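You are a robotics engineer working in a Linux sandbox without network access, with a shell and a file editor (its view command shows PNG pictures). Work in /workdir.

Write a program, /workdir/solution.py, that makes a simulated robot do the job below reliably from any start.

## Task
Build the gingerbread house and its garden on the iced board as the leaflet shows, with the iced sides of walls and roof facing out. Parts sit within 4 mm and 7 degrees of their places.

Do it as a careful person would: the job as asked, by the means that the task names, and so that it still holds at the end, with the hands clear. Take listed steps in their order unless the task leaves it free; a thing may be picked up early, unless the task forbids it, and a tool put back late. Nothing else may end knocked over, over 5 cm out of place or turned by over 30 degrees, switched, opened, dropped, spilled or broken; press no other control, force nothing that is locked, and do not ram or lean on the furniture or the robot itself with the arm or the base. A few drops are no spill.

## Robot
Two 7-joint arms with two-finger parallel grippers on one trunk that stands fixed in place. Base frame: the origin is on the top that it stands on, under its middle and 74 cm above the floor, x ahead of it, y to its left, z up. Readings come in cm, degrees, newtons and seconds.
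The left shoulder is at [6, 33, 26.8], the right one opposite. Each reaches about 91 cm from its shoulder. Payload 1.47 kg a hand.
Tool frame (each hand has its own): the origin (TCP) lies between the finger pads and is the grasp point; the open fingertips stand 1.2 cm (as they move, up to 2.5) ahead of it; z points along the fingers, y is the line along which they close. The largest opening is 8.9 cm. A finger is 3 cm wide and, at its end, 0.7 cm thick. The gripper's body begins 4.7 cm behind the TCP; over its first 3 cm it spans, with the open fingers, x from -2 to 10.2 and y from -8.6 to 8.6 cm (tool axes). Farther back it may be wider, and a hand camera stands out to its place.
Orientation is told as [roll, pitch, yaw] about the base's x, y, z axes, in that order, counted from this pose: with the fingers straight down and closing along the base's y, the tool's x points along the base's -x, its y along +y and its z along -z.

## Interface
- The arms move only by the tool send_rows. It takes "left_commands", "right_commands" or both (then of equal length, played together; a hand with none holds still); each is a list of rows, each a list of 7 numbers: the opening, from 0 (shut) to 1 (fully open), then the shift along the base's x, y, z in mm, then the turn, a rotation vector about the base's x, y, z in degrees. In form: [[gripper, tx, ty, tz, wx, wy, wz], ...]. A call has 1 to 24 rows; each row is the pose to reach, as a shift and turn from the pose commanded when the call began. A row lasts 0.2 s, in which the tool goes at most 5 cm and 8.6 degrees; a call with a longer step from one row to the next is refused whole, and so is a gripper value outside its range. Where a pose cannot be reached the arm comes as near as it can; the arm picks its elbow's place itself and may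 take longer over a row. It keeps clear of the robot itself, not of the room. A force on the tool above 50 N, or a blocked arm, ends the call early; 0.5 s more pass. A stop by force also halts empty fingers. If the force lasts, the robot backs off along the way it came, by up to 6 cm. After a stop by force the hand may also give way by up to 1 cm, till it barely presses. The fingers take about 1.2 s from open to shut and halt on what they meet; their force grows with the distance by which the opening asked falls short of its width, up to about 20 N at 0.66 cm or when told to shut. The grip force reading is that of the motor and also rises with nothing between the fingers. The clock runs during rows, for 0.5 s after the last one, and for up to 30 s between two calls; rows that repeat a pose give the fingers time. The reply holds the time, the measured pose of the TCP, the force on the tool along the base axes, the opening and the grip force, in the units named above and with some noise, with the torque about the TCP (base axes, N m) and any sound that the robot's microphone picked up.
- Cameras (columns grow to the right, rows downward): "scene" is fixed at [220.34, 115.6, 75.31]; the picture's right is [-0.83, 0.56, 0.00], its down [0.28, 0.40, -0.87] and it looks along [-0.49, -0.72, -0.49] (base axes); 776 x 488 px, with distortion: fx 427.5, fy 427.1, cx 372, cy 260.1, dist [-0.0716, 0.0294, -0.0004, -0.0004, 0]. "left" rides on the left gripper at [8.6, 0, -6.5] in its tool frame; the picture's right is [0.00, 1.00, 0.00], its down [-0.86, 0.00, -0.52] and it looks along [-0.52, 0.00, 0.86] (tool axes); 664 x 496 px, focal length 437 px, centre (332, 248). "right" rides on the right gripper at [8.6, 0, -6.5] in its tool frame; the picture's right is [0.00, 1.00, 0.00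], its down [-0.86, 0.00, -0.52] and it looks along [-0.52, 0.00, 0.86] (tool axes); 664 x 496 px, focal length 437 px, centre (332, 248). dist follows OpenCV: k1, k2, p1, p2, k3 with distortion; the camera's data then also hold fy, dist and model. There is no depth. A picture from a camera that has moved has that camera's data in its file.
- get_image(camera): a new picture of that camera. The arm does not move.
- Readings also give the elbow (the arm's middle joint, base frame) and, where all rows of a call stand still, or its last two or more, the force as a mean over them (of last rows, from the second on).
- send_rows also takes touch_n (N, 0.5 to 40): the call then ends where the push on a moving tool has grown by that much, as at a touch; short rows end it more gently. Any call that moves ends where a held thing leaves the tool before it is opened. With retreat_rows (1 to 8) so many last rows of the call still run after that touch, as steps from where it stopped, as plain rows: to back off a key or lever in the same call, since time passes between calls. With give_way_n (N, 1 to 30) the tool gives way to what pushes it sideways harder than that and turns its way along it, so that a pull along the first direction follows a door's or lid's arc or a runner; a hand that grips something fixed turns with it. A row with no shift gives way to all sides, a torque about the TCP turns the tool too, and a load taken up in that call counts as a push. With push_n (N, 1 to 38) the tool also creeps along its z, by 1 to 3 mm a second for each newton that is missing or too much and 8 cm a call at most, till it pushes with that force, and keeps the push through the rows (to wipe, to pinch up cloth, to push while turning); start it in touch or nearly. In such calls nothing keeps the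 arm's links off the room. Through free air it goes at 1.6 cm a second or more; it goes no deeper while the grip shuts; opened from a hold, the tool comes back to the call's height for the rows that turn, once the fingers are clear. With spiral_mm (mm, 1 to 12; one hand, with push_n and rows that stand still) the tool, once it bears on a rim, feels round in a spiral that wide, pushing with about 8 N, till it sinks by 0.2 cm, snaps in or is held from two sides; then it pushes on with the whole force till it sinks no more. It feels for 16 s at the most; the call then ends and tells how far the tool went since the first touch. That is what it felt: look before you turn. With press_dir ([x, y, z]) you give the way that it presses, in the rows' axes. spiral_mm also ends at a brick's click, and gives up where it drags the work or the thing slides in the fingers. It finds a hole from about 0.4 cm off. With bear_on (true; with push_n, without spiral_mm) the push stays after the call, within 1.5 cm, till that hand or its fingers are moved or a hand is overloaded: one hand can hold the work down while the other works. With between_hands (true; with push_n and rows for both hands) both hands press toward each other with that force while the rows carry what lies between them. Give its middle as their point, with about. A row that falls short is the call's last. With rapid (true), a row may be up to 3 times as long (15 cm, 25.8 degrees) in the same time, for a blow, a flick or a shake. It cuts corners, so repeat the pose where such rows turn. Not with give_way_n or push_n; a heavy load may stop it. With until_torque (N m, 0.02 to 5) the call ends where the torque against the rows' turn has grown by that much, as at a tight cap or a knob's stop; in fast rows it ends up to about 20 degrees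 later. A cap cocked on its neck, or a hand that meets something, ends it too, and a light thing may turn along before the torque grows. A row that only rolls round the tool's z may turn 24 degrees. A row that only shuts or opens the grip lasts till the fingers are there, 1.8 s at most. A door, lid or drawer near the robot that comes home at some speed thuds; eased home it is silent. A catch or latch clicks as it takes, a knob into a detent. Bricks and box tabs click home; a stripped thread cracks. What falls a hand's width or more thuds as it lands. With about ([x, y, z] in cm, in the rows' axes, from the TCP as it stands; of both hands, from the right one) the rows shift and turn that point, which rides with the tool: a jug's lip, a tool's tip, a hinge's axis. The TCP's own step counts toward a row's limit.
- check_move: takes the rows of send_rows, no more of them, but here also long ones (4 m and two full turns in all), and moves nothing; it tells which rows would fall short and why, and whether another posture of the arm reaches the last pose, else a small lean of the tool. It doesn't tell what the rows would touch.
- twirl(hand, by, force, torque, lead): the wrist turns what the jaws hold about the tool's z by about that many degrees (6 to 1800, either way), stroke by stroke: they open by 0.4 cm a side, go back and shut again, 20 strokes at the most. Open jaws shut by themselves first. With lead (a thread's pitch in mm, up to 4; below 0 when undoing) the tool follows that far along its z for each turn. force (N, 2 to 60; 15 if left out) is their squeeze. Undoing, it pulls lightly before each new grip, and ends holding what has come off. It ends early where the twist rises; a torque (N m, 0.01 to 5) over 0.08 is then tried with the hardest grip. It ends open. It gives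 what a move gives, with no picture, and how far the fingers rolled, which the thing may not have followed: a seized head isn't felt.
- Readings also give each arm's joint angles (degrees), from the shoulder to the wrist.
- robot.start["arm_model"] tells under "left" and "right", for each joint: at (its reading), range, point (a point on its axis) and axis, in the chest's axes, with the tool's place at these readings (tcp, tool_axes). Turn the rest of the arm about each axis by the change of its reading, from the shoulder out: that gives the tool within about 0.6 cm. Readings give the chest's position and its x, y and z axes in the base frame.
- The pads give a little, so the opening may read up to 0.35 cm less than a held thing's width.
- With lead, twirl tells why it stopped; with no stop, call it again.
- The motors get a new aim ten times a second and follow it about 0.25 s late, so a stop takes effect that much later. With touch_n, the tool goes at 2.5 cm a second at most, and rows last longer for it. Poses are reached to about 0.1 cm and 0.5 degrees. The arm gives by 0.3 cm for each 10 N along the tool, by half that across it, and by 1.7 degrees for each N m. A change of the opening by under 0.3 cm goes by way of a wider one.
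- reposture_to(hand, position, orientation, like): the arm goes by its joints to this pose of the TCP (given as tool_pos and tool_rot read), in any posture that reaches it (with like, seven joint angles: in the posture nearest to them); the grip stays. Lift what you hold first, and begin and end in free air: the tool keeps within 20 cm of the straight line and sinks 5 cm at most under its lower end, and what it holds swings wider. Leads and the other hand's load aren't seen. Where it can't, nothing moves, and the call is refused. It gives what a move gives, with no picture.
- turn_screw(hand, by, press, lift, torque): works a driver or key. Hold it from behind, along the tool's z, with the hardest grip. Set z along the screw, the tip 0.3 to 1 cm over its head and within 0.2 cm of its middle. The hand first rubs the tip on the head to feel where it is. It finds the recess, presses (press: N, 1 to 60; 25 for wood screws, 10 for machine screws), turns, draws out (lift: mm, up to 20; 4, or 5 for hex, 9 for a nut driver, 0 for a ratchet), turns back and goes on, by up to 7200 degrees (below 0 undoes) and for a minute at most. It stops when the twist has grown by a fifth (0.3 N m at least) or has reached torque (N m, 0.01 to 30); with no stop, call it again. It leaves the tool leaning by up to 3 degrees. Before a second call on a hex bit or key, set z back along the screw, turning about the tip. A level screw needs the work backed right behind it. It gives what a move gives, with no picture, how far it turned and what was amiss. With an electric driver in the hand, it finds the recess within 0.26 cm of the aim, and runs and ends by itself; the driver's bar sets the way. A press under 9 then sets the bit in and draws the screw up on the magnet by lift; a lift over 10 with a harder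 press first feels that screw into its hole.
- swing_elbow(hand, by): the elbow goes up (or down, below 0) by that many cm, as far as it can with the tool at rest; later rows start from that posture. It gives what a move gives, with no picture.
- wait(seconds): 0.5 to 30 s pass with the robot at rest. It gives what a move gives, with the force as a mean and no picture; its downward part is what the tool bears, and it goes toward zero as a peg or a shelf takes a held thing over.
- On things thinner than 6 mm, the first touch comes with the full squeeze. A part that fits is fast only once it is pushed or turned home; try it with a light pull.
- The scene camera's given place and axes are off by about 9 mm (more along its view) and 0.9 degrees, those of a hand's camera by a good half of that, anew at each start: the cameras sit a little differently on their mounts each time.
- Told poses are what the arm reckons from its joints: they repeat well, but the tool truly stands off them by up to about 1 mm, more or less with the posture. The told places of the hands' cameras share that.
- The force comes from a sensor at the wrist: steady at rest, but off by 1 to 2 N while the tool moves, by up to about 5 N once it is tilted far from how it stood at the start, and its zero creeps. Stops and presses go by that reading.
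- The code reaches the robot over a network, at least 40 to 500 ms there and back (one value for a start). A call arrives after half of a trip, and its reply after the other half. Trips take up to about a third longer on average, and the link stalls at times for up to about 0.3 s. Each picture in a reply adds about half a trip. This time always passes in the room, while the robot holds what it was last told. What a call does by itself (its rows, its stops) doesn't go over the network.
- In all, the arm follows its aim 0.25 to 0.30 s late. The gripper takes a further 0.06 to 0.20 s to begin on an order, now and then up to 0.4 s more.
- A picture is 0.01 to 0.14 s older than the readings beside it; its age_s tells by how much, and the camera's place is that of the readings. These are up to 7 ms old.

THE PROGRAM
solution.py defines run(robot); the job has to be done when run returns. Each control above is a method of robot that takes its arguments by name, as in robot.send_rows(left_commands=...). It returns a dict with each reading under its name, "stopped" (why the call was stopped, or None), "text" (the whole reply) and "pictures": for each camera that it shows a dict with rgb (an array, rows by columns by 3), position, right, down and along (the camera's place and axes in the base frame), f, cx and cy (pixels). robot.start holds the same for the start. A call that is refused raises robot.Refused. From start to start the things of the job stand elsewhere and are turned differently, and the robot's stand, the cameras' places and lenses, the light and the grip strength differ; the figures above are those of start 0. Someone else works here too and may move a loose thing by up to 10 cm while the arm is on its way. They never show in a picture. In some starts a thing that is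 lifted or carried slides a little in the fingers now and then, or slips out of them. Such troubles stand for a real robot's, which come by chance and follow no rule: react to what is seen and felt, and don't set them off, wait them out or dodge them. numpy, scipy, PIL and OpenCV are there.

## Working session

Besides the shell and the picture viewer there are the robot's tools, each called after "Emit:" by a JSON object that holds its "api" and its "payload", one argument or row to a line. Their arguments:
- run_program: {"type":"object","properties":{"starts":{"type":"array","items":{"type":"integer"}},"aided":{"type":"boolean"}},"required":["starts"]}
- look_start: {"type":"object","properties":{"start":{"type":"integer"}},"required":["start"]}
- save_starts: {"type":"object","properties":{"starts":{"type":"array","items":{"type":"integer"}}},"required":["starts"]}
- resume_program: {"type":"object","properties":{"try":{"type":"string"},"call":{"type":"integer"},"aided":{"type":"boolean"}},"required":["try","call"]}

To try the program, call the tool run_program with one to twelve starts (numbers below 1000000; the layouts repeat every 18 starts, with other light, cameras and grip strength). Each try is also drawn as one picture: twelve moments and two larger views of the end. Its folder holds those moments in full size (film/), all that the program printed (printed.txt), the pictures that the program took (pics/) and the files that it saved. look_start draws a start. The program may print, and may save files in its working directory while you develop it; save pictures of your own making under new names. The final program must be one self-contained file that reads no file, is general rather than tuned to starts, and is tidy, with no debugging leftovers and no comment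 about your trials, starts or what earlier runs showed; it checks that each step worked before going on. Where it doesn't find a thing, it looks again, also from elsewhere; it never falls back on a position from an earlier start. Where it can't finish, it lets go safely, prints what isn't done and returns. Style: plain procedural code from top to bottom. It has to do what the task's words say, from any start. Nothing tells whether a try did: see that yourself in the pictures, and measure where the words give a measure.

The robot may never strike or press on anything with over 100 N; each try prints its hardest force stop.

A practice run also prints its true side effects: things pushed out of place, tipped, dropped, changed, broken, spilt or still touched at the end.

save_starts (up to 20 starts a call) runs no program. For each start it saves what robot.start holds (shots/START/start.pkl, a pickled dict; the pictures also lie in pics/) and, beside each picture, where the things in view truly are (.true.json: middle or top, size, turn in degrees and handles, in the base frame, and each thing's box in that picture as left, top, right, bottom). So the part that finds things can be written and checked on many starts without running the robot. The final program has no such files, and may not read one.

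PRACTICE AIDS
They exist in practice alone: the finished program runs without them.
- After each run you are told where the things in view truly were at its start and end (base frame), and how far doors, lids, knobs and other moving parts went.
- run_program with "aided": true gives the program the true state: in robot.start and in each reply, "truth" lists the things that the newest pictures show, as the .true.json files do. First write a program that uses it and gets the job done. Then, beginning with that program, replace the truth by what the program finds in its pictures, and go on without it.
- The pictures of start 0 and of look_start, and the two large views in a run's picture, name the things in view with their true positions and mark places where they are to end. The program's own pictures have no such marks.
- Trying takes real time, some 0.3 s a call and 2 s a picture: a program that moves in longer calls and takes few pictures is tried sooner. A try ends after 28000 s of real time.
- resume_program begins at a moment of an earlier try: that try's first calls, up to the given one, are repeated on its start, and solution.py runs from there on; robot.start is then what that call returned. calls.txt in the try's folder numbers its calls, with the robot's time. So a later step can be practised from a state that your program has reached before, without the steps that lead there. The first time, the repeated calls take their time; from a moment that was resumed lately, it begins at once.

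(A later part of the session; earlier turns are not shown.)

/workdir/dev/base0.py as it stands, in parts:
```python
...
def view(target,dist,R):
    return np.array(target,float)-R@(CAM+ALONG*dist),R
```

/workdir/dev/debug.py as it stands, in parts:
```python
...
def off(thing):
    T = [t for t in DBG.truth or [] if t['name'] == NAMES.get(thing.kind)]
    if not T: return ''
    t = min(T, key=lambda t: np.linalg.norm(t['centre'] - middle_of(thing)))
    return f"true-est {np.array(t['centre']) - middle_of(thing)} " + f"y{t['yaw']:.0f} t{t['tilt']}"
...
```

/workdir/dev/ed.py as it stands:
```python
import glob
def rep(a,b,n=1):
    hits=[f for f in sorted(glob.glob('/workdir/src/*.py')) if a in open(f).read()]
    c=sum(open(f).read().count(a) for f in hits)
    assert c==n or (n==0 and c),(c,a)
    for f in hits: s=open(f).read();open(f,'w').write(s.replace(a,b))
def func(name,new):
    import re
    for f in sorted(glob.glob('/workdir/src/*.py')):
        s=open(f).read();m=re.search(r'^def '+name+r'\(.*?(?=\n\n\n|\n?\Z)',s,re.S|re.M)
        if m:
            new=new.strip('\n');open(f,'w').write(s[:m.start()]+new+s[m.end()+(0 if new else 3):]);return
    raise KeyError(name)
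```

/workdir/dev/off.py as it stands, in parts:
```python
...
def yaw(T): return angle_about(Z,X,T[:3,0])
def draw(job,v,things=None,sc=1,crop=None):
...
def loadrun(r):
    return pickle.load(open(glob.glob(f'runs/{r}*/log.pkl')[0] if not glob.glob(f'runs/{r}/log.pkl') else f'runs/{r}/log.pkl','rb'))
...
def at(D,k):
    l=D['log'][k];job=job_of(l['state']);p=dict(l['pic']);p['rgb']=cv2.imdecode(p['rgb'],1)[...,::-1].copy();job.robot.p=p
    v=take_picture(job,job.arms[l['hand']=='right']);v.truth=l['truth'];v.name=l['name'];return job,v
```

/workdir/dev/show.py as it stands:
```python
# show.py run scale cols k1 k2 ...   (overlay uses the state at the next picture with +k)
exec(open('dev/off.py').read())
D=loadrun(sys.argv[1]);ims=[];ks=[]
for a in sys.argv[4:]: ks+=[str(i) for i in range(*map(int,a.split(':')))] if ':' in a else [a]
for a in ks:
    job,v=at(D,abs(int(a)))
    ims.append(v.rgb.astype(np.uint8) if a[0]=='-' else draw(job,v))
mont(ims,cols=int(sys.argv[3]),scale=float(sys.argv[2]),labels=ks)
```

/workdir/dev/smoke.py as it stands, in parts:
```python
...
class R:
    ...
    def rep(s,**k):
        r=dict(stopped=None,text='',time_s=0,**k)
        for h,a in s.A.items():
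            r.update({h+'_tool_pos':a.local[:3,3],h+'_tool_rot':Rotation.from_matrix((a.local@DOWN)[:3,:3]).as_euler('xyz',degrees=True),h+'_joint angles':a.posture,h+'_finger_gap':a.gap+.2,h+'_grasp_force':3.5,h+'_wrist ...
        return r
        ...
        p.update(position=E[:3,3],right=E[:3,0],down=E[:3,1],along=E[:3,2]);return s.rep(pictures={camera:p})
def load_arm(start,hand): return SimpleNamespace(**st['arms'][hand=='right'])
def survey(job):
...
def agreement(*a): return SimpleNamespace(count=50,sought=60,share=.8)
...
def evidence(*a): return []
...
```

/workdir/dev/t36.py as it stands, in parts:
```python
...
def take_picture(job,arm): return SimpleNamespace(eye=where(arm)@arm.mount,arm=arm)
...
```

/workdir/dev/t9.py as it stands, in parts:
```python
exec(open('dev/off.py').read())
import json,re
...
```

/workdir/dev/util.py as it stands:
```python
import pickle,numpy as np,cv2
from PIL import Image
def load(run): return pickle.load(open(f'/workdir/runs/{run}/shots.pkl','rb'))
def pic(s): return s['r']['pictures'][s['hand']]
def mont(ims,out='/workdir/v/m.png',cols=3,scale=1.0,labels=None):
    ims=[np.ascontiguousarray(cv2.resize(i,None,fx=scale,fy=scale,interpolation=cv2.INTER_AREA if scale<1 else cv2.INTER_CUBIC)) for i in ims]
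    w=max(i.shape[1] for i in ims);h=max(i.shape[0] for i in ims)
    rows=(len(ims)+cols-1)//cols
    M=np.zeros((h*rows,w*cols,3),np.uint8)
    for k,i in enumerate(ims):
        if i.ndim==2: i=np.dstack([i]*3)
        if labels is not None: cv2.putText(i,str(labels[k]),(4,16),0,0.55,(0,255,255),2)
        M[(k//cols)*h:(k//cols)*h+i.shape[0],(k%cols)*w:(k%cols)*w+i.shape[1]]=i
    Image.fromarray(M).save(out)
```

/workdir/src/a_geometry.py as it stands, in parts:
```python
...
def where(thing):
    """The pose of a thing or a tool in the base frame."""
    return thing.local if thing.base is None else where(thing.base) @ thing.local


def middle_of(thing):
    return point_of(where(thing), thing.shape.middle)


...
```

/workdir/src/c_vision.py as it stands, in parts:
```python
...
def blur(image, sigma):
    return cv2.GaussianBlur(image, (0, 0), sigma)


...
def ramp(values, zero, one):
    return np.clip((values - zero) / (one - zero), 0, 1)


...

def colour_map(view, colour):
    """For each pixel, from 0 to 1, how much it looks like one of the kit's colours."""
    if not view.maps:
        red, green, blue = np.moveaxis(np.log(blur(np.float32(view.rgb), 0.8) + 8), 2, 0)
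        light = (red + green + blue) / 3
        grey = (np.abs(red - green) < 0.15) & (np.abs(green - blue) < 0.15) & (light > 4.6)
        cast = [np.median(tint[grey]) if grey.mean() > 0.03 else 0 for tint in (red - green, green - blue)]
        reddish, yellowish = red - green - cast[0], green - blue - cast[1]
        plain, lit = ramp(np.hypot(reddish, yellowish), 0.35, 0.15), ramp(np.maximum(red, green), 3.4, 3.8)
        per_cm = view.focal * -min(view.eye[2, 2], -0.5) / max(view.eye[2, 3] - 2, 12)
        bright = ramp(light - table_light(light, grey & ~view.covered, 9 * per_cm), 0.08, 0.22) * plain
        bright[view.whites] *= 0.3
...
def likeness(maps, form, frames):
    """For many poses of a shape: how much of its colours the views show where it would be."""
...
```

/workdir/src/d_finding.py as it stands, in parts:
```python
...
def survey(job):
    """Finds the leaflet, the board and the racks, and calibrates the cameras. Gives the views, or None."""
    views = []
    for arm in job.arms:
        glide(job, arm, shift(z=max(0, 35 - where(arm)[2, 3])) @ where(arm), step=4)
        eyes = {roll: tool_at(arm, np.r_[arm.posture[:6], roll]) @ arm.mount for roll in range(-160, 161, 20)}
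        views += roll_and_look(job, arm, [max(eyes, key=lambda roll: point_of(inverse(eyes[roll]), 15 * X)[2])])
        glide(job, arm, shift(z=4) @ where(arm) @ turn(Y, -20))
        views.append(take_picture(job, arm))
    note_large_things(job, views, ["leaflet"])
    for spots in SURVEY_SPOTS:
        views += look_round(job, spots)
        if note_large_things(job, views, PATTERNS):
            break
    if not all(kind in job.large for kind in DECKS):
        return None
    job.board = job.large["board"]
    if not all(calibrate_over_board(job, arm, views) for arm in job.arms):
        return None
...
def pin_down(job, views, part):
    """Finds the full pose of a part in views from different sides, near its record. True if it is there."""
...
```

```bash
cd /workdir && awk '{print} /FILL gable with the window/{exit}' runs/033_start60/log.txt | grep -v 'line_up' | cut -c1-210 | head -50; echo; awk '/FILL right roof/{f=1;next} f{print} /FILL chimney/{exit}' runs/033_start60/log.txt | grep -v 'line_up' | cut -c1-200 | head -30
```

```text
[10 13s/25 p3] locate 0.45 [32.8 28.4] 96.00 cpu 3.1
[36 53s/91 p10] locate 0.37 [32.8 28. ] 92.00 cpu 3.3
[36 53s/93 p10] locate 0.34 [54.4 20.4] 80.00
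[36 53s/96 p10] locate 0.60 [ 49.2 -10. ] 92.00 cpu 2.1
[36 53s/100 p10] locate 0.76 [52.  50.8] 92.00 cpu 3.1
[43 80s/132 p13] calibrate left True [-0.42  0.15  0.38  0.14  0.19  0.49] 
[45 85s/138 p13]     stop reposture_to left [30.08, 51.89, 38.71] [0.6, -0.5, -0.3] 8.88 0.00 None ['the left upper arm leant on something, up to 43 N']
[46 88s/142 p13]     stop reposture_to right [55.86, -33.06, 39.44] [-0.1, 0.5, 0.5] 8.88 0.10 None ['the left upper arm leant on something, up to 41 N']
[53 100s/162 p16] calibrate right True [ 0.02  0.19 -0.15  0.6   0.32  0.71] 
[53 100s/165 p16] locate 0.41 [32.8 28.4] 92.00 cpu 3.2
[53 100s/168 p16]   fit survey house rack [0, 1, 2, 3, 4, 5, 6, 7, 8, 9, 10] 1996/2333 [-0.02 -0.6  -0.03 -0.   -0.   -0.72] 
[53 100s/171 p16]   fit survey garden rack [0, 1, 2, 3, 4, 5, 6, 7, 8, 9, 10] 1633/1729 [ 0.02  0.19 -0.01  0.    0.   -2.  ] 
[59 123s/211 p18]   agree settle chimney [17, 18] 40/73
[59 123s/211 p18]   fit settle chimney [17, 18] 38/72 [-0.02  0.    0.    0.    0.    0.09] 
[59 123s/211 p18]   agree settle chimney [17, 18] 36/72
[59 123s/211 p18] pin_down chimney False [55.03 27.18  3.85] [ 0. -0.  1.]  cpu 1.6
[63 131s/227 p20]   agree settle chimney [19, 20] 24/58
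[63 131s/227 p20] pin_down chimney False [53.55 24.38  2.53] [0.88 0.09 0.46]  cpu 1.2
[65 136s/234 p20]     stop reposture_to left [31.37, 51.58, 38.76] [0.6, -0.1, -0.1] 8.88 0.10 stopped (left hand): the arm was blocked (upper arm on something outside) ['the left upper arm leant on something, 
[65 136s/234 p20] travel FAILED left [ 37.4 -50.8 -40.3 116.3 -31.4 104.   90.1] [ 41.78 -56.12 -40.34 116.3  -34.57 108.68  94.  ]
[68 142s/241 p21]     posture off right 20.09
[88 173s/295 p29]   agree settle chimney [28, 29] 9/31
[88 173s/295 p29]   fit settle chimney [28, 29] 5/48 [-0.17  0.1  -0.   -0.   -0.   -2.16] 
[88 173s/295 p29]   agree settle chimney [28, 29] 4/48
[88 173s/295 p29]   agree settle chimney [28, 29] 6/48
[88 173s/295 p29] pin_down chimney False [55.19 25.17  6.45] [0.08 0.14 0.99]  cpu 1.5
[108 211s/355 p37]   agree settle chimney [36, 37] 3/12
[108 211s/355 p37]   fit settle chimney [36, 37] 3/13 [ 0.47  0.03  0.   -0.    0.    0.94] 
[108 211s/355 p37]   agree settle chimney [36, 37] 2/13
[108 211s/355 p37]   agree settle chimney [36, 37] 3/13
[108 211s/355 p37] pin_down chimney False [54.79 27.83  2.05] [-0. -0.  1.]  cpu 1.7
[112 219s/368 p39]   agree settle chimney [38, 39] 3/19
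[112 219s/368 p39] pin_down chimney False [52.25 30.74  2.4 ] [0.27 0.4  0.87]  cpu 1.3
[112 219s/368 p39] find chimney LOST cpu 24.7
[116 228s/386 p41]   agree settle cane [40, 41] 224/248
[116 228s/386 p41]   fit settle cane [40, 41] 212/246 [ 0.01 -0.01  0.01 -0.   -0.01 -0.15] 
[116 228s/386 p41]   agree settle cane [40, 41] 196/246
[116 228s/386 p41] pin_down cane True [33.53 56.68  0.49] [-0.  1. -0.]  cpu 2.8
[120 238s/403 p43]   agree settle cane [42, 43] 227/238
[120 238s/403 p43]   fit settle cane [42, 43] 216/235 [-0.    0.    0.02 -0.   -0.01 -0.06] 
[120 238s/403 p43]   agree settle cane [42, 43] 196/235
[120 238s/403 p43] pin_down cane True [31.32 62.65  0.5 ] [-0.  1.  0.]  cpu 2.5
[120 238s/403 p43] next_move ===== gable with the window gable with the window left w 0.70 0.00 0.00 0.71 gap 2.10 2.10 hover 2.20
[124 246s/411 p44]   fit fit_deck house rack [44] 639/698 [ 0.07  0.03 -0.03 -0.09  0.02  0.1 ] 
[124 246s/411 p44]   agree still_there back gable [44] 211/212
[139 267s/440 p44]   grip True calls 12 0.71 0.64 2.40 | 0 0 0 2
[140 269s/444 p44] take True 2.20 
[146 281s/474 p46]   fit fit_deck board [46] 135/141 [ 0.09 -0.05 -0.01  0.01  0.02  0.11] 
[146 281s/474 p46]   fit fit_deck board [45] 175/187 [-0.03 -0.04  0.06 -0.03  0.05 -0.13] 
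[146 281s/474 p46]   hold [46, 45] 142/145 103/160 [-0.02 -0.05 -0.28] 

[443 742s/1195 p100]     stop reposture_to left [30.06, 51.98, 38.76] [0.2, 0.7, 0.7] 1.16 0.10 None ['the left upper arm leant on something, up to 34 N']
[444 744s/1197 p100]     stop reposture_to right [52.25, -53.8, 40.51] [-0.1, -0.4, -0.6] 2.09 0.10 None ['the left upper arm leant on something, up to 28 N']
[446 746s/1201 p101]     posture off right 21.49
[465 776s/1253 p109]   agree settle chimney [108, 109] 10/20
[465 776s/1253 p109]   fit settle chimney [108, 109] 1/6 [-0.14 -0.49  0.   -0.   -0.    4.29] 
[465 776s/1253 p109]   agree settle chimney [108, 109] 1/6
[465 776s/1253 p109]   agree settle chimney [108, 109] 1/6
[465 776s/1253 p109] pin_down chimney False [54.87 28.72  2.81] [-0.11  0.03  0.99]  cpu 1.3
[485 815s/1362 p117]   agree settle chimney [116, 117] 4/16
[485 815s/1362 p117]   fit settle chimney [116, 117] 4/11 [ 0.01 -0.01 -0.    0.    0.   -0.04] 
[485 815s/1362 p117]   agree settle chimney [116, 117] 3/11
[485 815s/1362 p117]   agree settle chimney [116, 117] 4/11
[485 815s/1362 p117] pin_down chimney False [54.57 28.74  2.05] [-0. -0.  1.]  cpu 1.3
[489 823s/1385 p119]   agree settle chimney [118, 119] 0/23
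[489 823s/1385 p119]   fit settle chimney [118, 119] 0/65 [0. 0. 0. 0. 0. 0.] 
[489 823s/1385 p119]   agree settle chimney [118, 119] 0/65
[489 823s/1385 p119]   agree settle chimney [118, 119] 0/65
[489 823s/1385 p119] pin_down chimney False [51.   30.13  3.85] [-0.  0.  1.]  cpu 1.1
[489 823s/1385 p119] find chimney LOST cpu 17.8
[489 823s/1385 p119] find_again chimney False  cpu 17.8
[489 823s/1385 p119] next_move ===== chimney NONE cpu 17.8
[490 827s/1393 p119]     stop reposture_to left [31.33, 51.47, 38.9] [0.0, -0.1, 0.4] 1.16 0.00 stopped (left hand): the arm was blocked (upper arm on something outside) ['the left upper arm leant on 
[490 827s/1393 p119] travel FAILED left [ 37.1 -50.8 -39.9 116.4 -31.1 104.   90.8] [ 41.78 -56.12 -40.34 116.3  -34.57 108.68  94.  ]
[493 832s/1406 p120]     posture off right 21.69
[513 866s/1503 p128]   agree settle chimney [127, 128] 66/76
[513 866s/1503 p128]   fit settle chimney [127, 128] 66/77 [-0.    0.01  0.    0.    0.   -0.02] 
[513 866s/1503 p128]   agree settle chimney [127, 128] 61/77
[513 866s/1503 p128] pin_down chimney True [55.08 27.86  3.85] [-0. -0.  1.]  cpu 1.4
[513 866s/1503 p128] find_again chimney True  cpu 8.0
[513 866s/1545 p128] next_move ===== chimney NONE cpu 48.6
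```

```bash
cd /workdir && python3 dev/show.py 033_start64 0.6 3 2 4 5 7 8 15; awk '/FILL right candy cane/{f=1;next} f{print} /FILL gumdrop 1/{exit}' runs/033_start68/log.txt | grep -v 'line_up' | cut -c1-260 | head -12; grep -h 'left the tool\|thud' runs/03[23]*/log.txt | cut -c1-200
```

```text
[882 1383s/3063 p171] next_move ===== gumdrop 1 gumdrop 1 right w 1.80 0.00 1.20 2.19 gap 3.20 3.20 hover 2.20 cpu 1.6
[888 1394s/3084 p172]   fit fit_deck garden rack [172] 136/137 [-0.    0.   -0.08  0.01 -0.01 -0.04] 
[888 1394s/3084 p172]   fit still_there orange gumdrop [172] 39/39 [-0.01 -0.   -0.   -0.    0.    0.  ] 
[892 1400s/3096 p173]   agree reach_round orange gumdrop [173] 38/43
[899 1408s/3114 p173]   grip True calls 7 1.71 1.54 3.70 | 1 11 4
[900 1410s/3120 p173] take True 3.60 
[902 1413s/3127 p173]     stop wait right [56.81, -19.24, 9.63] [1.0, 0.8, 0.9] 1.56 0.10 None ['heard: thud, thud, thud']
[903 1414s/3129 p173] holding False 1.56 0.00
[905 1416s/3133 p173] holding False 1.56 0.00
[905 1416s/3133 p173] put False 
[906 1418s/3135 p173]     stop reposture_to right [56.9, -19.22, 9.75] [1.6, 1.1, 1.9] 1.56 0.20 stopped (right hand): the held thing left the tool 
[906 1418s/3135 p173] travel FAILED right [ 14.6  20.    0.6 113.9  -0.5  45.8 -15.5] [ 13.75  15.44   1.96 110.06   2.59  49.08 -26.  ]
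[957 1432s/3146 p190]     stop reposture_to left [51.74, 30.39, 11.66] [-0.8, -0.4, 1.0] 1.56 0.00 stopped (left hand): the held thing left the tool 
[979 1465s/3205 p194]     stop reposture_to left [49.08, -11.77, 16.96] [-1.5, -0.9, 1.2] 1.52 0.10 stopped (left hand): the held thing left the tool 
[930 1528s/3336 p193]     stop reposture_to left [52.79, -1.46, 9.7] [-0.6, 1.0, 0.3] 1.61 0.10 stopped (left hand): the held thing left the tool 
[79 190s/381 p24]     stop reposture_to left [37.65, 39.22, 15.88] [0.2, 1.1, 1.1] 0.39 0.10 stopped (left hand): the held thing left the tool 
[795 1232s/2648 p151]     stop reposture_to left [43.49, -1.32, 13.91] [0.6, -0.9, -1.0] 0.53 0.10 stopped (left hand): the held thing left the tool 
[902 1413s/3127 p173]     stop wait right [56.81, -19.24, 9.63] [1.0, 0.8, 0.9] 1.56 0.10 None ['heard: thud, thud, thud']
[906 1418s/3135 p173]     stop reposture_to right [56.9, -19.22, 9.75] [1.6, 1.1, 1.9] 1.56 0.20 stopped (right hand): the held thing left the tool 
```

View /workdir/v/m.png

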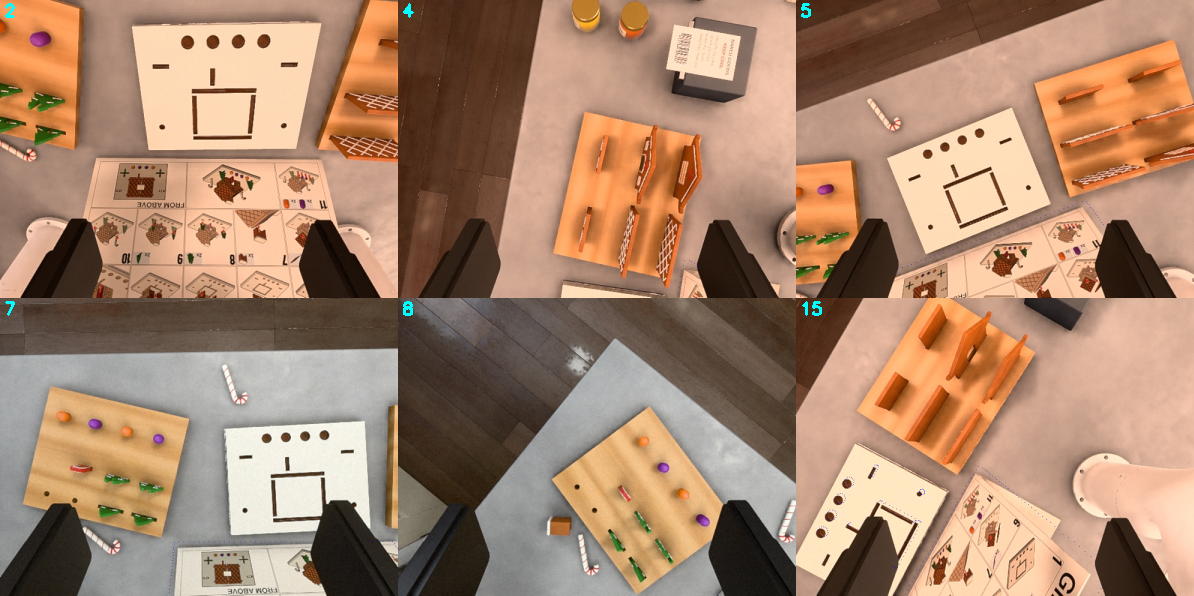

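View /workdir/runs/033_start60/film.png

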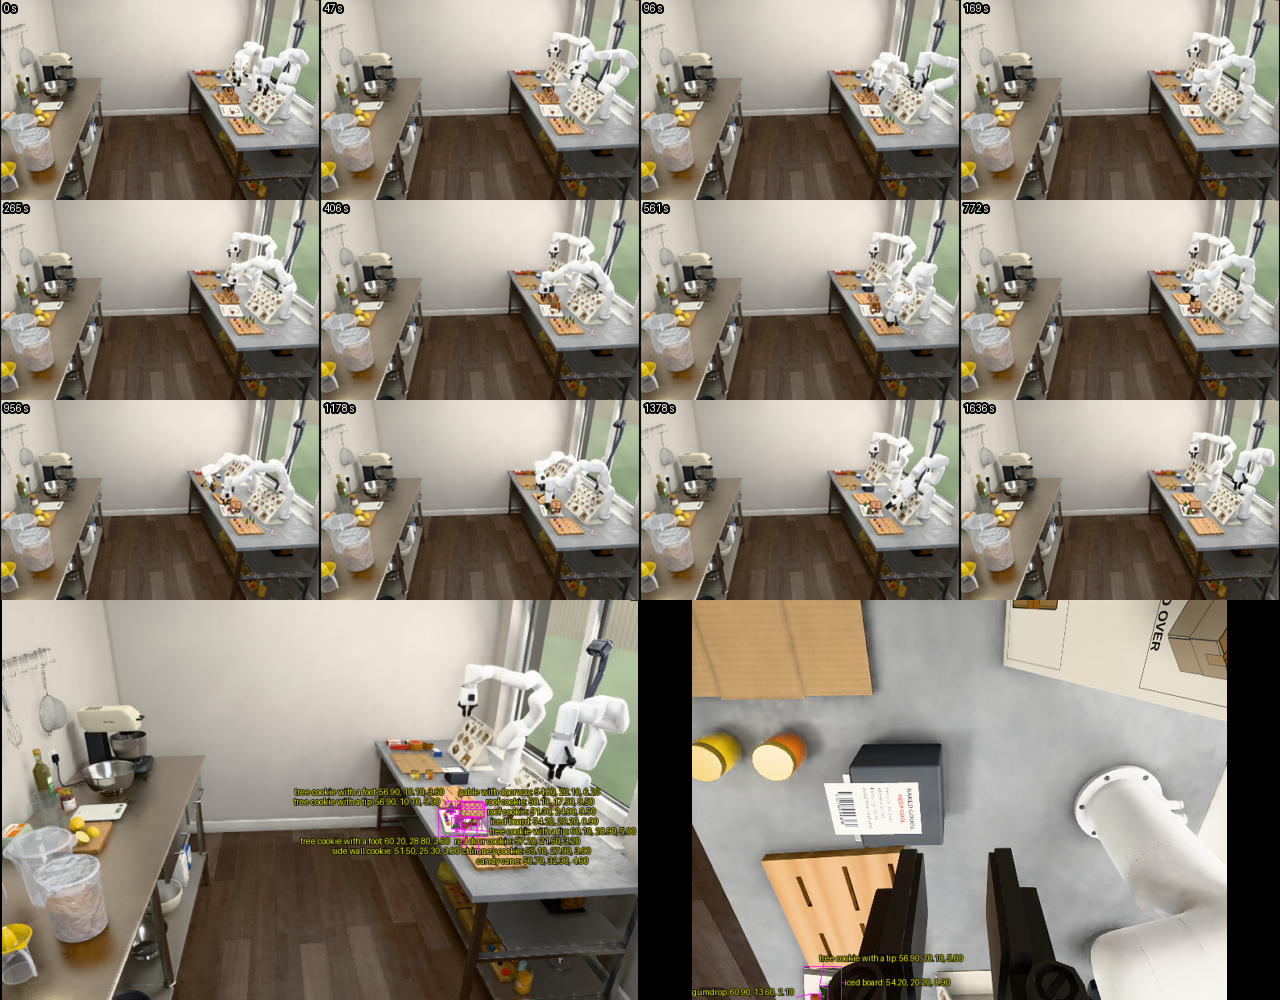

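Emit:
{"api": "save_starts", "payload": {
  "starts": [900,901,902,903,904,905,906,907,908,909,910,911,912,913,914,915,916,917,918,919]
}}

```text
shots/900: start.pkl, pics/000_scene.true.json, pics/000_right.true.json, pics/000_left.true.json
shots/901: start.pkl, pics/000_scene.true.json, pics/000_right.true.json, pics/000_left.true.json
shots/902: start.pkl, pics/000_scene.true.json, pics/000_right.true.json, pics/000_left.true.json
shots/903: start.pkl, pics/000_scene.true.json, pics/000_right.true.json, pics/000_left.true.json
shots/904: start.pkl, pics/000_scene.true.json, pics/000_right.true.json, pics/000_left.true.json
shots/905: start.pkl, pics/000_scene.true.json, pics/000_right.true.json, pics/000_left.true.json
shots/906: start.pkl, pics/000_scene.true.json, pics/000_right.true.json, pics/000_left.true.json
shots/907: start.pkl, pics/000_scene.true.json, pics/000_right.true.json, pics/000_left.true.json
shots/908: start.pkl, pics/000_scene.true.json, pics/000_right.true.json, pics/000_left.true.json
shots/909: start.pkl, pics/000_scene.true.json, pics/000_right.true.json, pics/000_left.true.json
shots/910: start.pkl, pics/000_scene.true.json, pics/000_right.true.json, pics/000_left.true.json
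shots/911: start.pkl, pics/000_scene.true.json, pics/000_right.true.json, pics/000_left.true.json
shots/912: start.pkl, pics/000_scene.true.json, pics/000_right.true.json, pics/000_left.true.json
shots/913: start.pkl, pics/000_scene.true.json, pics/000_right.true.json, pics/000_left.true.json
shots/914: start.pkl, pics/000_scene.true.json, pics/000_right.true.json, pics/000_left.true.json
shots/915: start.pkl, pics/000_scene.true.json, pics/000_right.true.json, pics/000_left.true.json
shots/916: start.pkl, pics/000_scene.true.json, pics/000_right.true.json, pics/000_left.true.json
shots/917: start.pkl, pics/000_scene.true.json, pics/000_right.true.json, pics/000_left.true.json
shots/918: start.pkl, pics/000_scene.true.json, pics/000_right.true.json, pics/000_left.true.json
shots/919: start.pkl, pics/000_scene.true.json, pics/000_right.true.json, pics/000_left.true.json
```

Emit:
{"api": "save_starts", "payload": {
  "starts": [920,921,922,923,924,925,926,927,928,929,930,931,932,933,934,935,936,937,938,939]
}}

```text
shots/920: start.pkl, pics/000_scene.true.json, pics/000_right.true.json, pics/000_left.true.json
shots/921: start.pkl, pics/000_scene.true.json, pics/000_right.true.json, pics/000_left.true.json
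shots/922: start.pkl, pics/000_scene.true.json, pics/000_right.true.json, pics/000_left.true.json
shots/923: start.pkl, pics/000_scene.true.json, pics/000_right.true.json, pics/000_left.true.json
shots/924: start.pkl, pics/000_scene.true.json, pics/000_right.true.json, pics/000_left.true.json
shots/925: start.pkl, pics/000_scene.true.json, pics/000_right.true.json, pics/000_left.true.json
shots/926: start.pkl, pics/000_scene.true.json, pics/000_right.true.json, pics/000_left.true.json
shots/927: start.pkl, pics/000_scene.true.json, pics/000_right.true.json, pics/000_left.true.json
shots/928: start.pkl, pics/000_scene.true.json, pics/000_right.true.json, pics/000_left.true.json
shots/929: start.pkl, pics/000_scene.true.json, pics/000_right.true.json, pics/000_left.true.json
shots/930: start.pkl, pics/000_scene.true.json, pics/000_right.true.json, pics/000_left.true.json
shots/931: start.pkl, pics/000_scene.true.json, pics/000_right.true.json, pics/000_left.true.json
shots/932: start.pkl, pics/000_scene.true.json, pics/000_right.true.json, pics/000_left.true.json
shots/933: start.pkl, pics/000_scene.true.json, pics/000_right.true.json, pics/000_left.true.json
shots/934: start.pkl, pics/000_scene.true.json, pics/000_right.true.json, pics/000_left.true.json
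shots/935: start.pkl, pics/000_scene.true.json, pics/000_right.true.json, pics/000_left.true.json
shots/936: start.pkl, pics/000_scene.true.json, pics/000_right.true.json, pics/000_left.true.json
shots/937: start.pkl, pics/000_scene.true.json, pics/000_right.true.json, pics/000_left.true.json
shots/938: start.pkl, pics/000_scene.true.json, pics/000_right.true.json, pics/000_left.true.json
shots/939: start.pkl, pics/000_scene.true.json, pics/000_right.true.json, pics/000_left.true.json
```

```bash
cd /workdir && ls shots | tr '\n' ' '; ls shots/900 shots/900/pics
```

```text
0 1 10 11 12 13 14 15 16 17 2 3 4 5 6 7 8 9 900 901 902 903 904 905 906 907 908 909 910 911 912 913 914 915 916 917 918 919 920 921 922 923 924 925 926 927 928 929 930 931 932 933 934 935 936 937 938 939 shots/900:
pics
start.pkl

shots/900/pics:
000_left.json
000_left.png
000_left.true.json
000_right.json
000_right.png
000_right.true.json
000_scene.json
000_scene.png
000_scene.true.json
```

```bash
cd /workdir && cat > dev/t37.py <<'E'
exec(open('dev/off.py').read())
def stats(rgb):
    red, green, blue = np.moveaxis(np.log(blur(np.float32(rgb), 1.5) + 8), 2, 0);light=(red+green+blue)/3
    ok=(light>4.3)&(rgb.max(2)<250);e=np.arange(-.5,.501,.01)
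    H=blur(np.histogram2d((red-green)[ok],(green-blue)[ok],[e,e])[0],2.5);i,j=np.unravel_index(H.argmax(),H.shape)
    g=ok&(np.abs(red-green-e[i])<.1)&(np.abs(green-blue-e[j])<.1)
    f=np.r_[rgb[450:490,40:90].reshape(-1,3),rgb[450:490,580:620].reshape(-1,3)].mean(0)
    noise=np.median(np.abs(np.float32(rgb[...,1])-cv2.medianBlur(rgb[...,1].copy(),5))[g]) if g.any() else 0
    return e[i]+.005,e[j]+.005,np.median(light[g]),g.mean(),noise,*f
rows=[];ims={}
for f in sorted(glob.glob('shots/*/pics/000_[lr]*.png')):
    rgb=cv2.imread(f)[...,::-1].copy();k=f.split('/')[1]+f.split('_')[-1][0];rows.append((k,*stats(rgb)));ims[k]=rgb
for f in sorted(glob.glob('runs/0[23][239]*/log.pkl')):
    if int(f.split('start')[1].split('/')[0])<18: continue
    D=pickle.load(open(f,'rb'))
    for k in (0,2):
        rgb=cv2.imdecode(D['log'][k]['pic']['rgb'],1)[...,::-1].copy();n=f.split('start')[1].split('/')[0]+D['log'][k]['hand'][0];rows.append((n,*stats(rgb)));ims[n]=rgb
A=np.array([r[1:] for r in rows]);print(len(A));print(np.percentile(A,[0,5,25,50,75,95,100],axis=0))
sel=[]
for c in range(3):
    o=np.argsort(A[:,c])
    for k in [*o[:3],*o[-3:]]: print(c,rows[k][0],A[k]);sel.append(rows[k][0])
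T=[cv2.putText(cv2.resize(ims[k],(266,198)),k,(5,20),0,.7,(0,255,255),2) for k in sel]
cv2.imwrite('v/m.png',np.vstack([np.hstack(T[i:i+6]) for i in (0,6,12)])[...,::-1])
print([(r[0],round(r[1],2),round(r[2],2)) for r in rows if max(abs(r[1]),abs(r[2]))>.11])
E
python3 dev/t37.py
```

```text
164
[[ -0.09  -0.04   4.61   0.2    0.    10.57   8.89   5.58]
 [ -0.03  -0.01   5.02   0.22   0.    17.79  13.67   8.99]
 [  0.01   0.02   5.09   0.3    1.    24.43  20.14  15.  ]
 [  0.02   0.03   5.17   0.42   1.    32.05  26.93  21.11]
 [  0.04   0.04   5.22   0.54   1.    41.55  36.5   30.69]
 [  0.08   0.07   5.29   0.67   2.    61.1   52.42  46.98]
 [  0.22   0.14   5.43   0.72   2.   118.48 106.21  94.2 ]]
0 6r [-0.09 -0.04  5.18  0.28  1.   44.32 47.54 47.09]
0 937r [-0.08 -0.03  5.23  0.42  1.   24.48 25.27 24.81]
0 60l [-0.08 -0.04  5.24  0.51  1.   31.25 33.23 34.32]
0 926l [ 0.16  0.14  4.61  0.68  1.   87.5  82.06 73.7 ]
0 935l [ 0.2   0.13  5.06  0.34  2.   40.57 27.05 18.47]
0 64r [ 0.22  0.14  5.04  0.43  1.   56.67 38.32 27.98]
1 6r [-0.09 -0.04  5.18  0.28  1.   44.32 47.54 47.09]
1 60l [-0.08 -0.04  5.24  0.51  1.   31.25 33.23 34.32]
1 61l [-0.04 -0.03  5.2   0.58  1.   31.02 30.37 29.27]
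1 935l [ 0.2   0.13  5.06  0.34  2.   40.57 27.05 18.47]
1 926l [ 0.16  0.14  4.61  0.68  1.   87.5  82.06 73.7 ]
1 64r [ 0.22  0.14  5.04  0.43  1.   56.67 38.32 27.98]
2 926l [ 0.16  0.14  4.61  0.68  1.   87.5  82.06 73.7 ]
2 928l [ 0.02  0.04  4.93  0.22  0.   15.67 12.28  7.65]
2 921l [ 0.04  0.02  4.99  0.35  1.   27.14 20.65 15.55]
2 21r [ 0.01  0.03  5.36  0.28  1.   49.13 41.97 30.67]
2 903r [ 0.03  0.05  5.42  0.42  1.   34.42 28.86 22.68]
2 3r [ 0.02  0.05  5.43  0.5   1.   30.29 26.07 21.13]
[('926l', np.float64(0.16), np.float64(0.14)), ('935l', np.float64(0.2), np.float64(0.13)), ('939r', np.float64(0.13), np.float64(0.09)), ('64r', np.float64(0.22), np.float64(0.14))]
```

View /workdir/v/m.png

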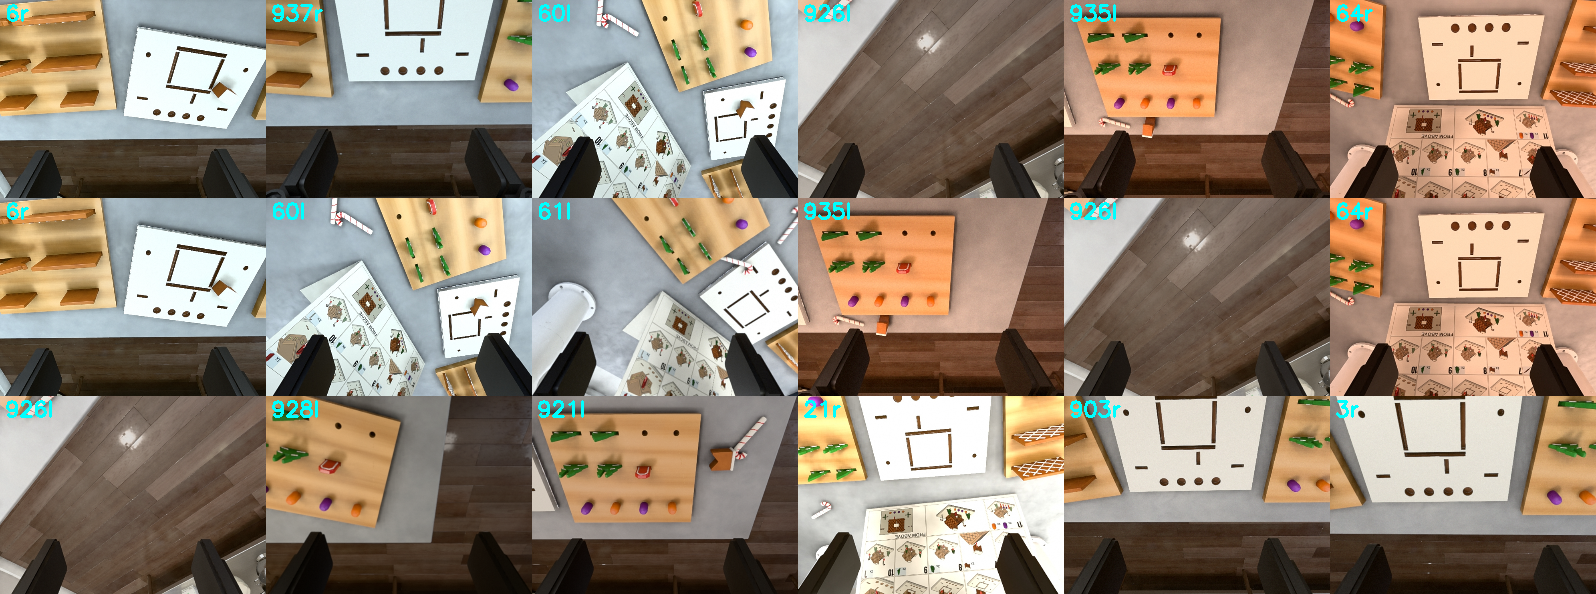

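```bash
cd /workdir && cat > dev/t38.py <<'E'
exec(open('dev/off.py').read())
out=[]
for r,h in (('033_start64','right'),('033_start64','left'),('033_start60','left')):
    D=loadrun(r);P=np.vstack([blur(np.float32(cv2.imdecode(l['pic']['rgb'],1)[...,::-1]),1.2)[::2,::2].reshape(-1,3) for l in D['log'][:30] if l['hand']==h]);L=np.log(P+8)
    row=[]
    for t in (L[:,0]-L[:,1],L[:,1]-L[:,2]):
        H=np.histogram2d(t,P[:,1],[np.arange(-.3,1.0,.005),np.arange(257)])[0];im=cv2.applyColorMap(np.uint8(np.log1p(H)/np.log1p(H.max())*255),cv2.COLORMAP_INFERNO)
        for y in (60,100,140,180,220): im[y,::4]=255
        im[::4,::50]=255;row.append(cv2.resize(im[::-1],(600,300)))
    out.append(np.hstack(row))
cv2.imwrite('v/m.png',np.vstack(out))
E
python3 dev/t38.py
```

```text
(no output)
```

View /workdir/v/m.png

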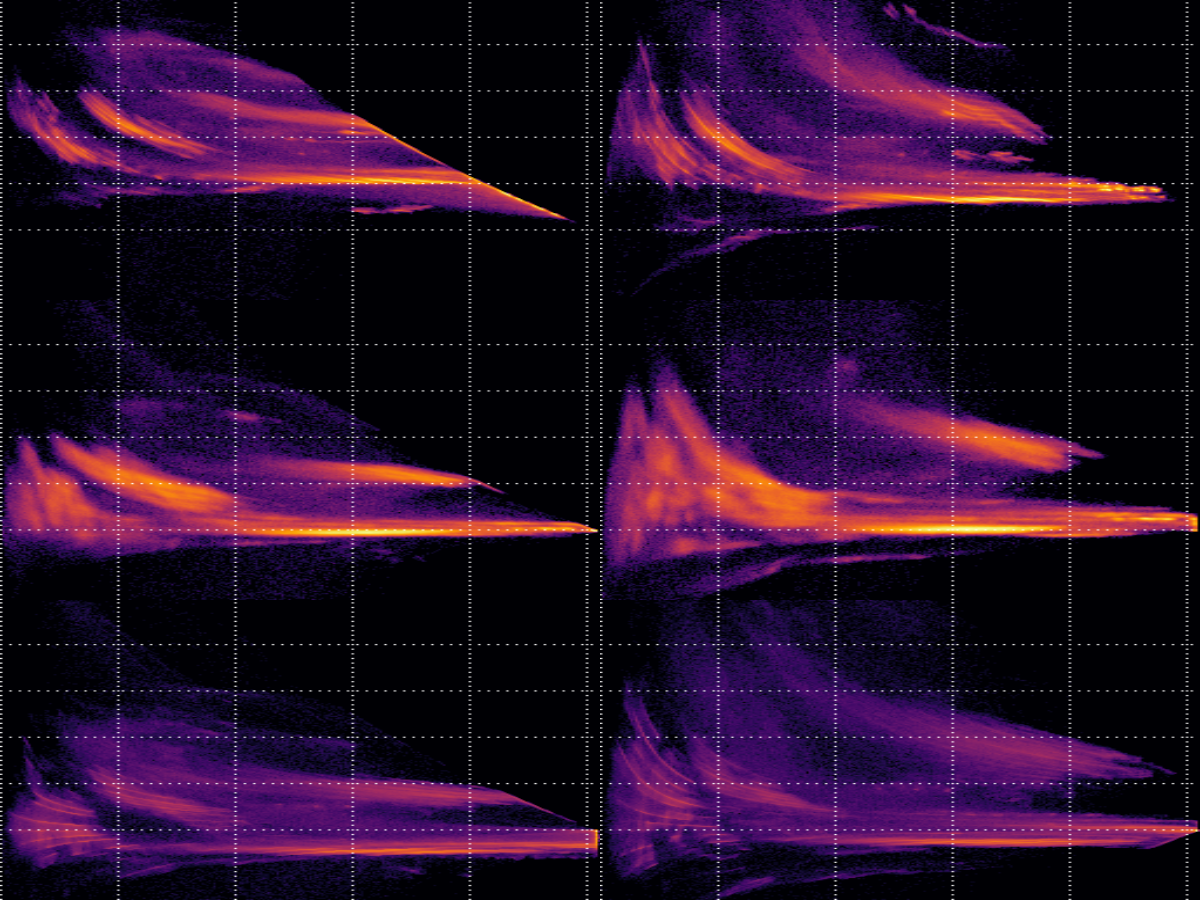

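```bash
cd /workdir && python3 - <<'E'
exec(open('dev/ed.py').read())
rep('''def colour_map(view, colour):''','''def note_cast(arm, views):
    """Finds the colour cast of a hand's camera. In wide views, the commonest light colour is grey."""
    logs = np.log(np.vstack([blur(np.float32(view.rgb), 1.5).reshape(-1, 3) for view in views if view.arm is arm]) + 8)
    tints = -np.diff(logs[(logs.mean(1) > 4.8) & (logs.max(1) < 5.55)], axis=1)
    counts = blur(np.histogram2d(*tints.T, np.linspace(-0.405, 0.405, 82))[0], 2.5)
    reddish, yellowish = np.array(np.unravel_index(counts.argmax(), counts.shape)) / 100 - 0.4
    arm.cast = np.array([reddish, 0, -yellowish]) - (reddish - yellowish) / 3


def balanced(view):
    """The logarithms of red, green and blue without the camera's cast. A channel at its limit is the strongest."""
    rgb = blur(np.float32(view.rgb), 0.8)
    logs = np.log(rgb + 8) - np.float32(view.arm.cast)
    return np.moveaxis(logs + ramp(rgb, 247, 253) * (logs.max(2, keepdims=True) - logs), 2, 0)


def colour_map(view, colour):''',1)
rep("        red, green, blue = np.moveaxis(np.log(blur(np.float32(view.rgb), 0.8) + 8), 2, 0)","        red, green, blue = balanced(view)",1)
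rep('''        views.append(take_picture(job, arm))
    note_large_things''','''        views.append(take_picture(job, arm))
        note_cast(arm, views)
    note_large_things''',1)
E
python3 - <<'E'
s=open('/workdir/dev/off.py').read()
s=s.replace("    v=take_picture(job,job.arms[l['hand']=='right']);v.truth","""    if 'cast' not in D:
        for a in job.arms: note_cast(a,[SimpleNamespace(arm=a,rgb=cv2.imdecode(x['pic']['rgb'],1)[...,::-1]) for x in [x for x in D['log'] if x['hand']==a.hand][:2]])
        D['cast']=[a.cast for a in job.arms]
    for a,c in zip(job.arms,D['cast']): a.cast=c
    v=take_picture(job,job.arms[l['hand']=='right']);v.truth""")
open('/workdir/dev/off.py','w').write(s)
s=open('/workdir/dev/smoke.py').read()
s=s.replace("def load_arm(start,hand): return SimpleNamespace(**st['arms'][hand=='right'])","def load_arm(start,hand): return SimpleNamespace(**{**st['arms'][hand=='right'],'cast':np.zeros(3)})")
open('/workdir/dev/smoke.py','w').write(s)
E
cat > dev/t39.py <<'E'
exec(open('dev/off.py').read())
for f in sorted(glob.glob('runs/03[23]*/log.pkl')):
    D=pickle.load(open(f,'rb'));at(D,0);print(f[5:16],*[-np.diff(c) for c in D['cast']])
D=loadrun('033_start60');V=[at(D,k)[1] for k in (17,18)];job,_=at(D,18)
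p=[t for t in job.things if t.kind=='chimney'][0]
_l=likeness
r=pin_down(job,V,p);print(r,middle_of(p),yaw(where(p)),[vars(agreement(job,[v],[p])) for v in V],likeness(evidence(job,V,p),p.shape,where(p)[None]))
out=[]
for v in V:
    a=draw(job,v,[p],3,170);rgb=v.rgb;row=[a]
    for c in('brown','white'):
        m=colour_map(v,c);v.rgb=np.dstack([np.uint8(m*255)]*3);row.append(draw(job,v,[p],3,170));v.rgb=rgb
    out.append(np.hstack(row))
cv2.imwrite('v/m.png',np.vstack(out)[...,::-1])
E
python3 dev/t39.py
```

```text
032_start18 [0.05 0.02] [0.02 0.05]
032_start19 [-0.01 -0.01] [0.1 0.1]
032_start22 [-0.    0.02] [0.01 0.04]
032_start23 [0.02 0.02] [0.09 0.05]
032_start27 [-0.    0.01] [0.02 0.01]
032_start31 [-0.    0.02] [0.05 0.1 ]
032_start39 [0.03 0.01] [0.05 0.06]
032_start44 [0.02 0.04] [0.05 0.05]
033_start56 [0.02 0.01] [0.03 0.08]
033_start60 [-0.09 -0.05] [0.03 0.03]
033_start61 [-0.04 -0.03] [0.01 0.02]
033_start64 [-0.01  0.01] [0.22 0.14]
033_start65 [-0.02 -0.01] [-0.01 -0.01]
033_start68 [0.01 0.03] [0.04 0.04]
033_start69 [-0.    0.03] [0.01 0.03]
033_start71 [0.01 0.02] [0.09 0.12]
True [55.03 27.18  3.85] -122.06141532608837 [{'count': np.float64(31.553045412708073), 'sought': np.int64(37), 'share': np.float64(0.8527850111542723)}, {'count': np.float64(12.816451376458152), 'sought': np.int64(35), 'share': np.float64(0.3661843250416615)}] [0.35]
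```

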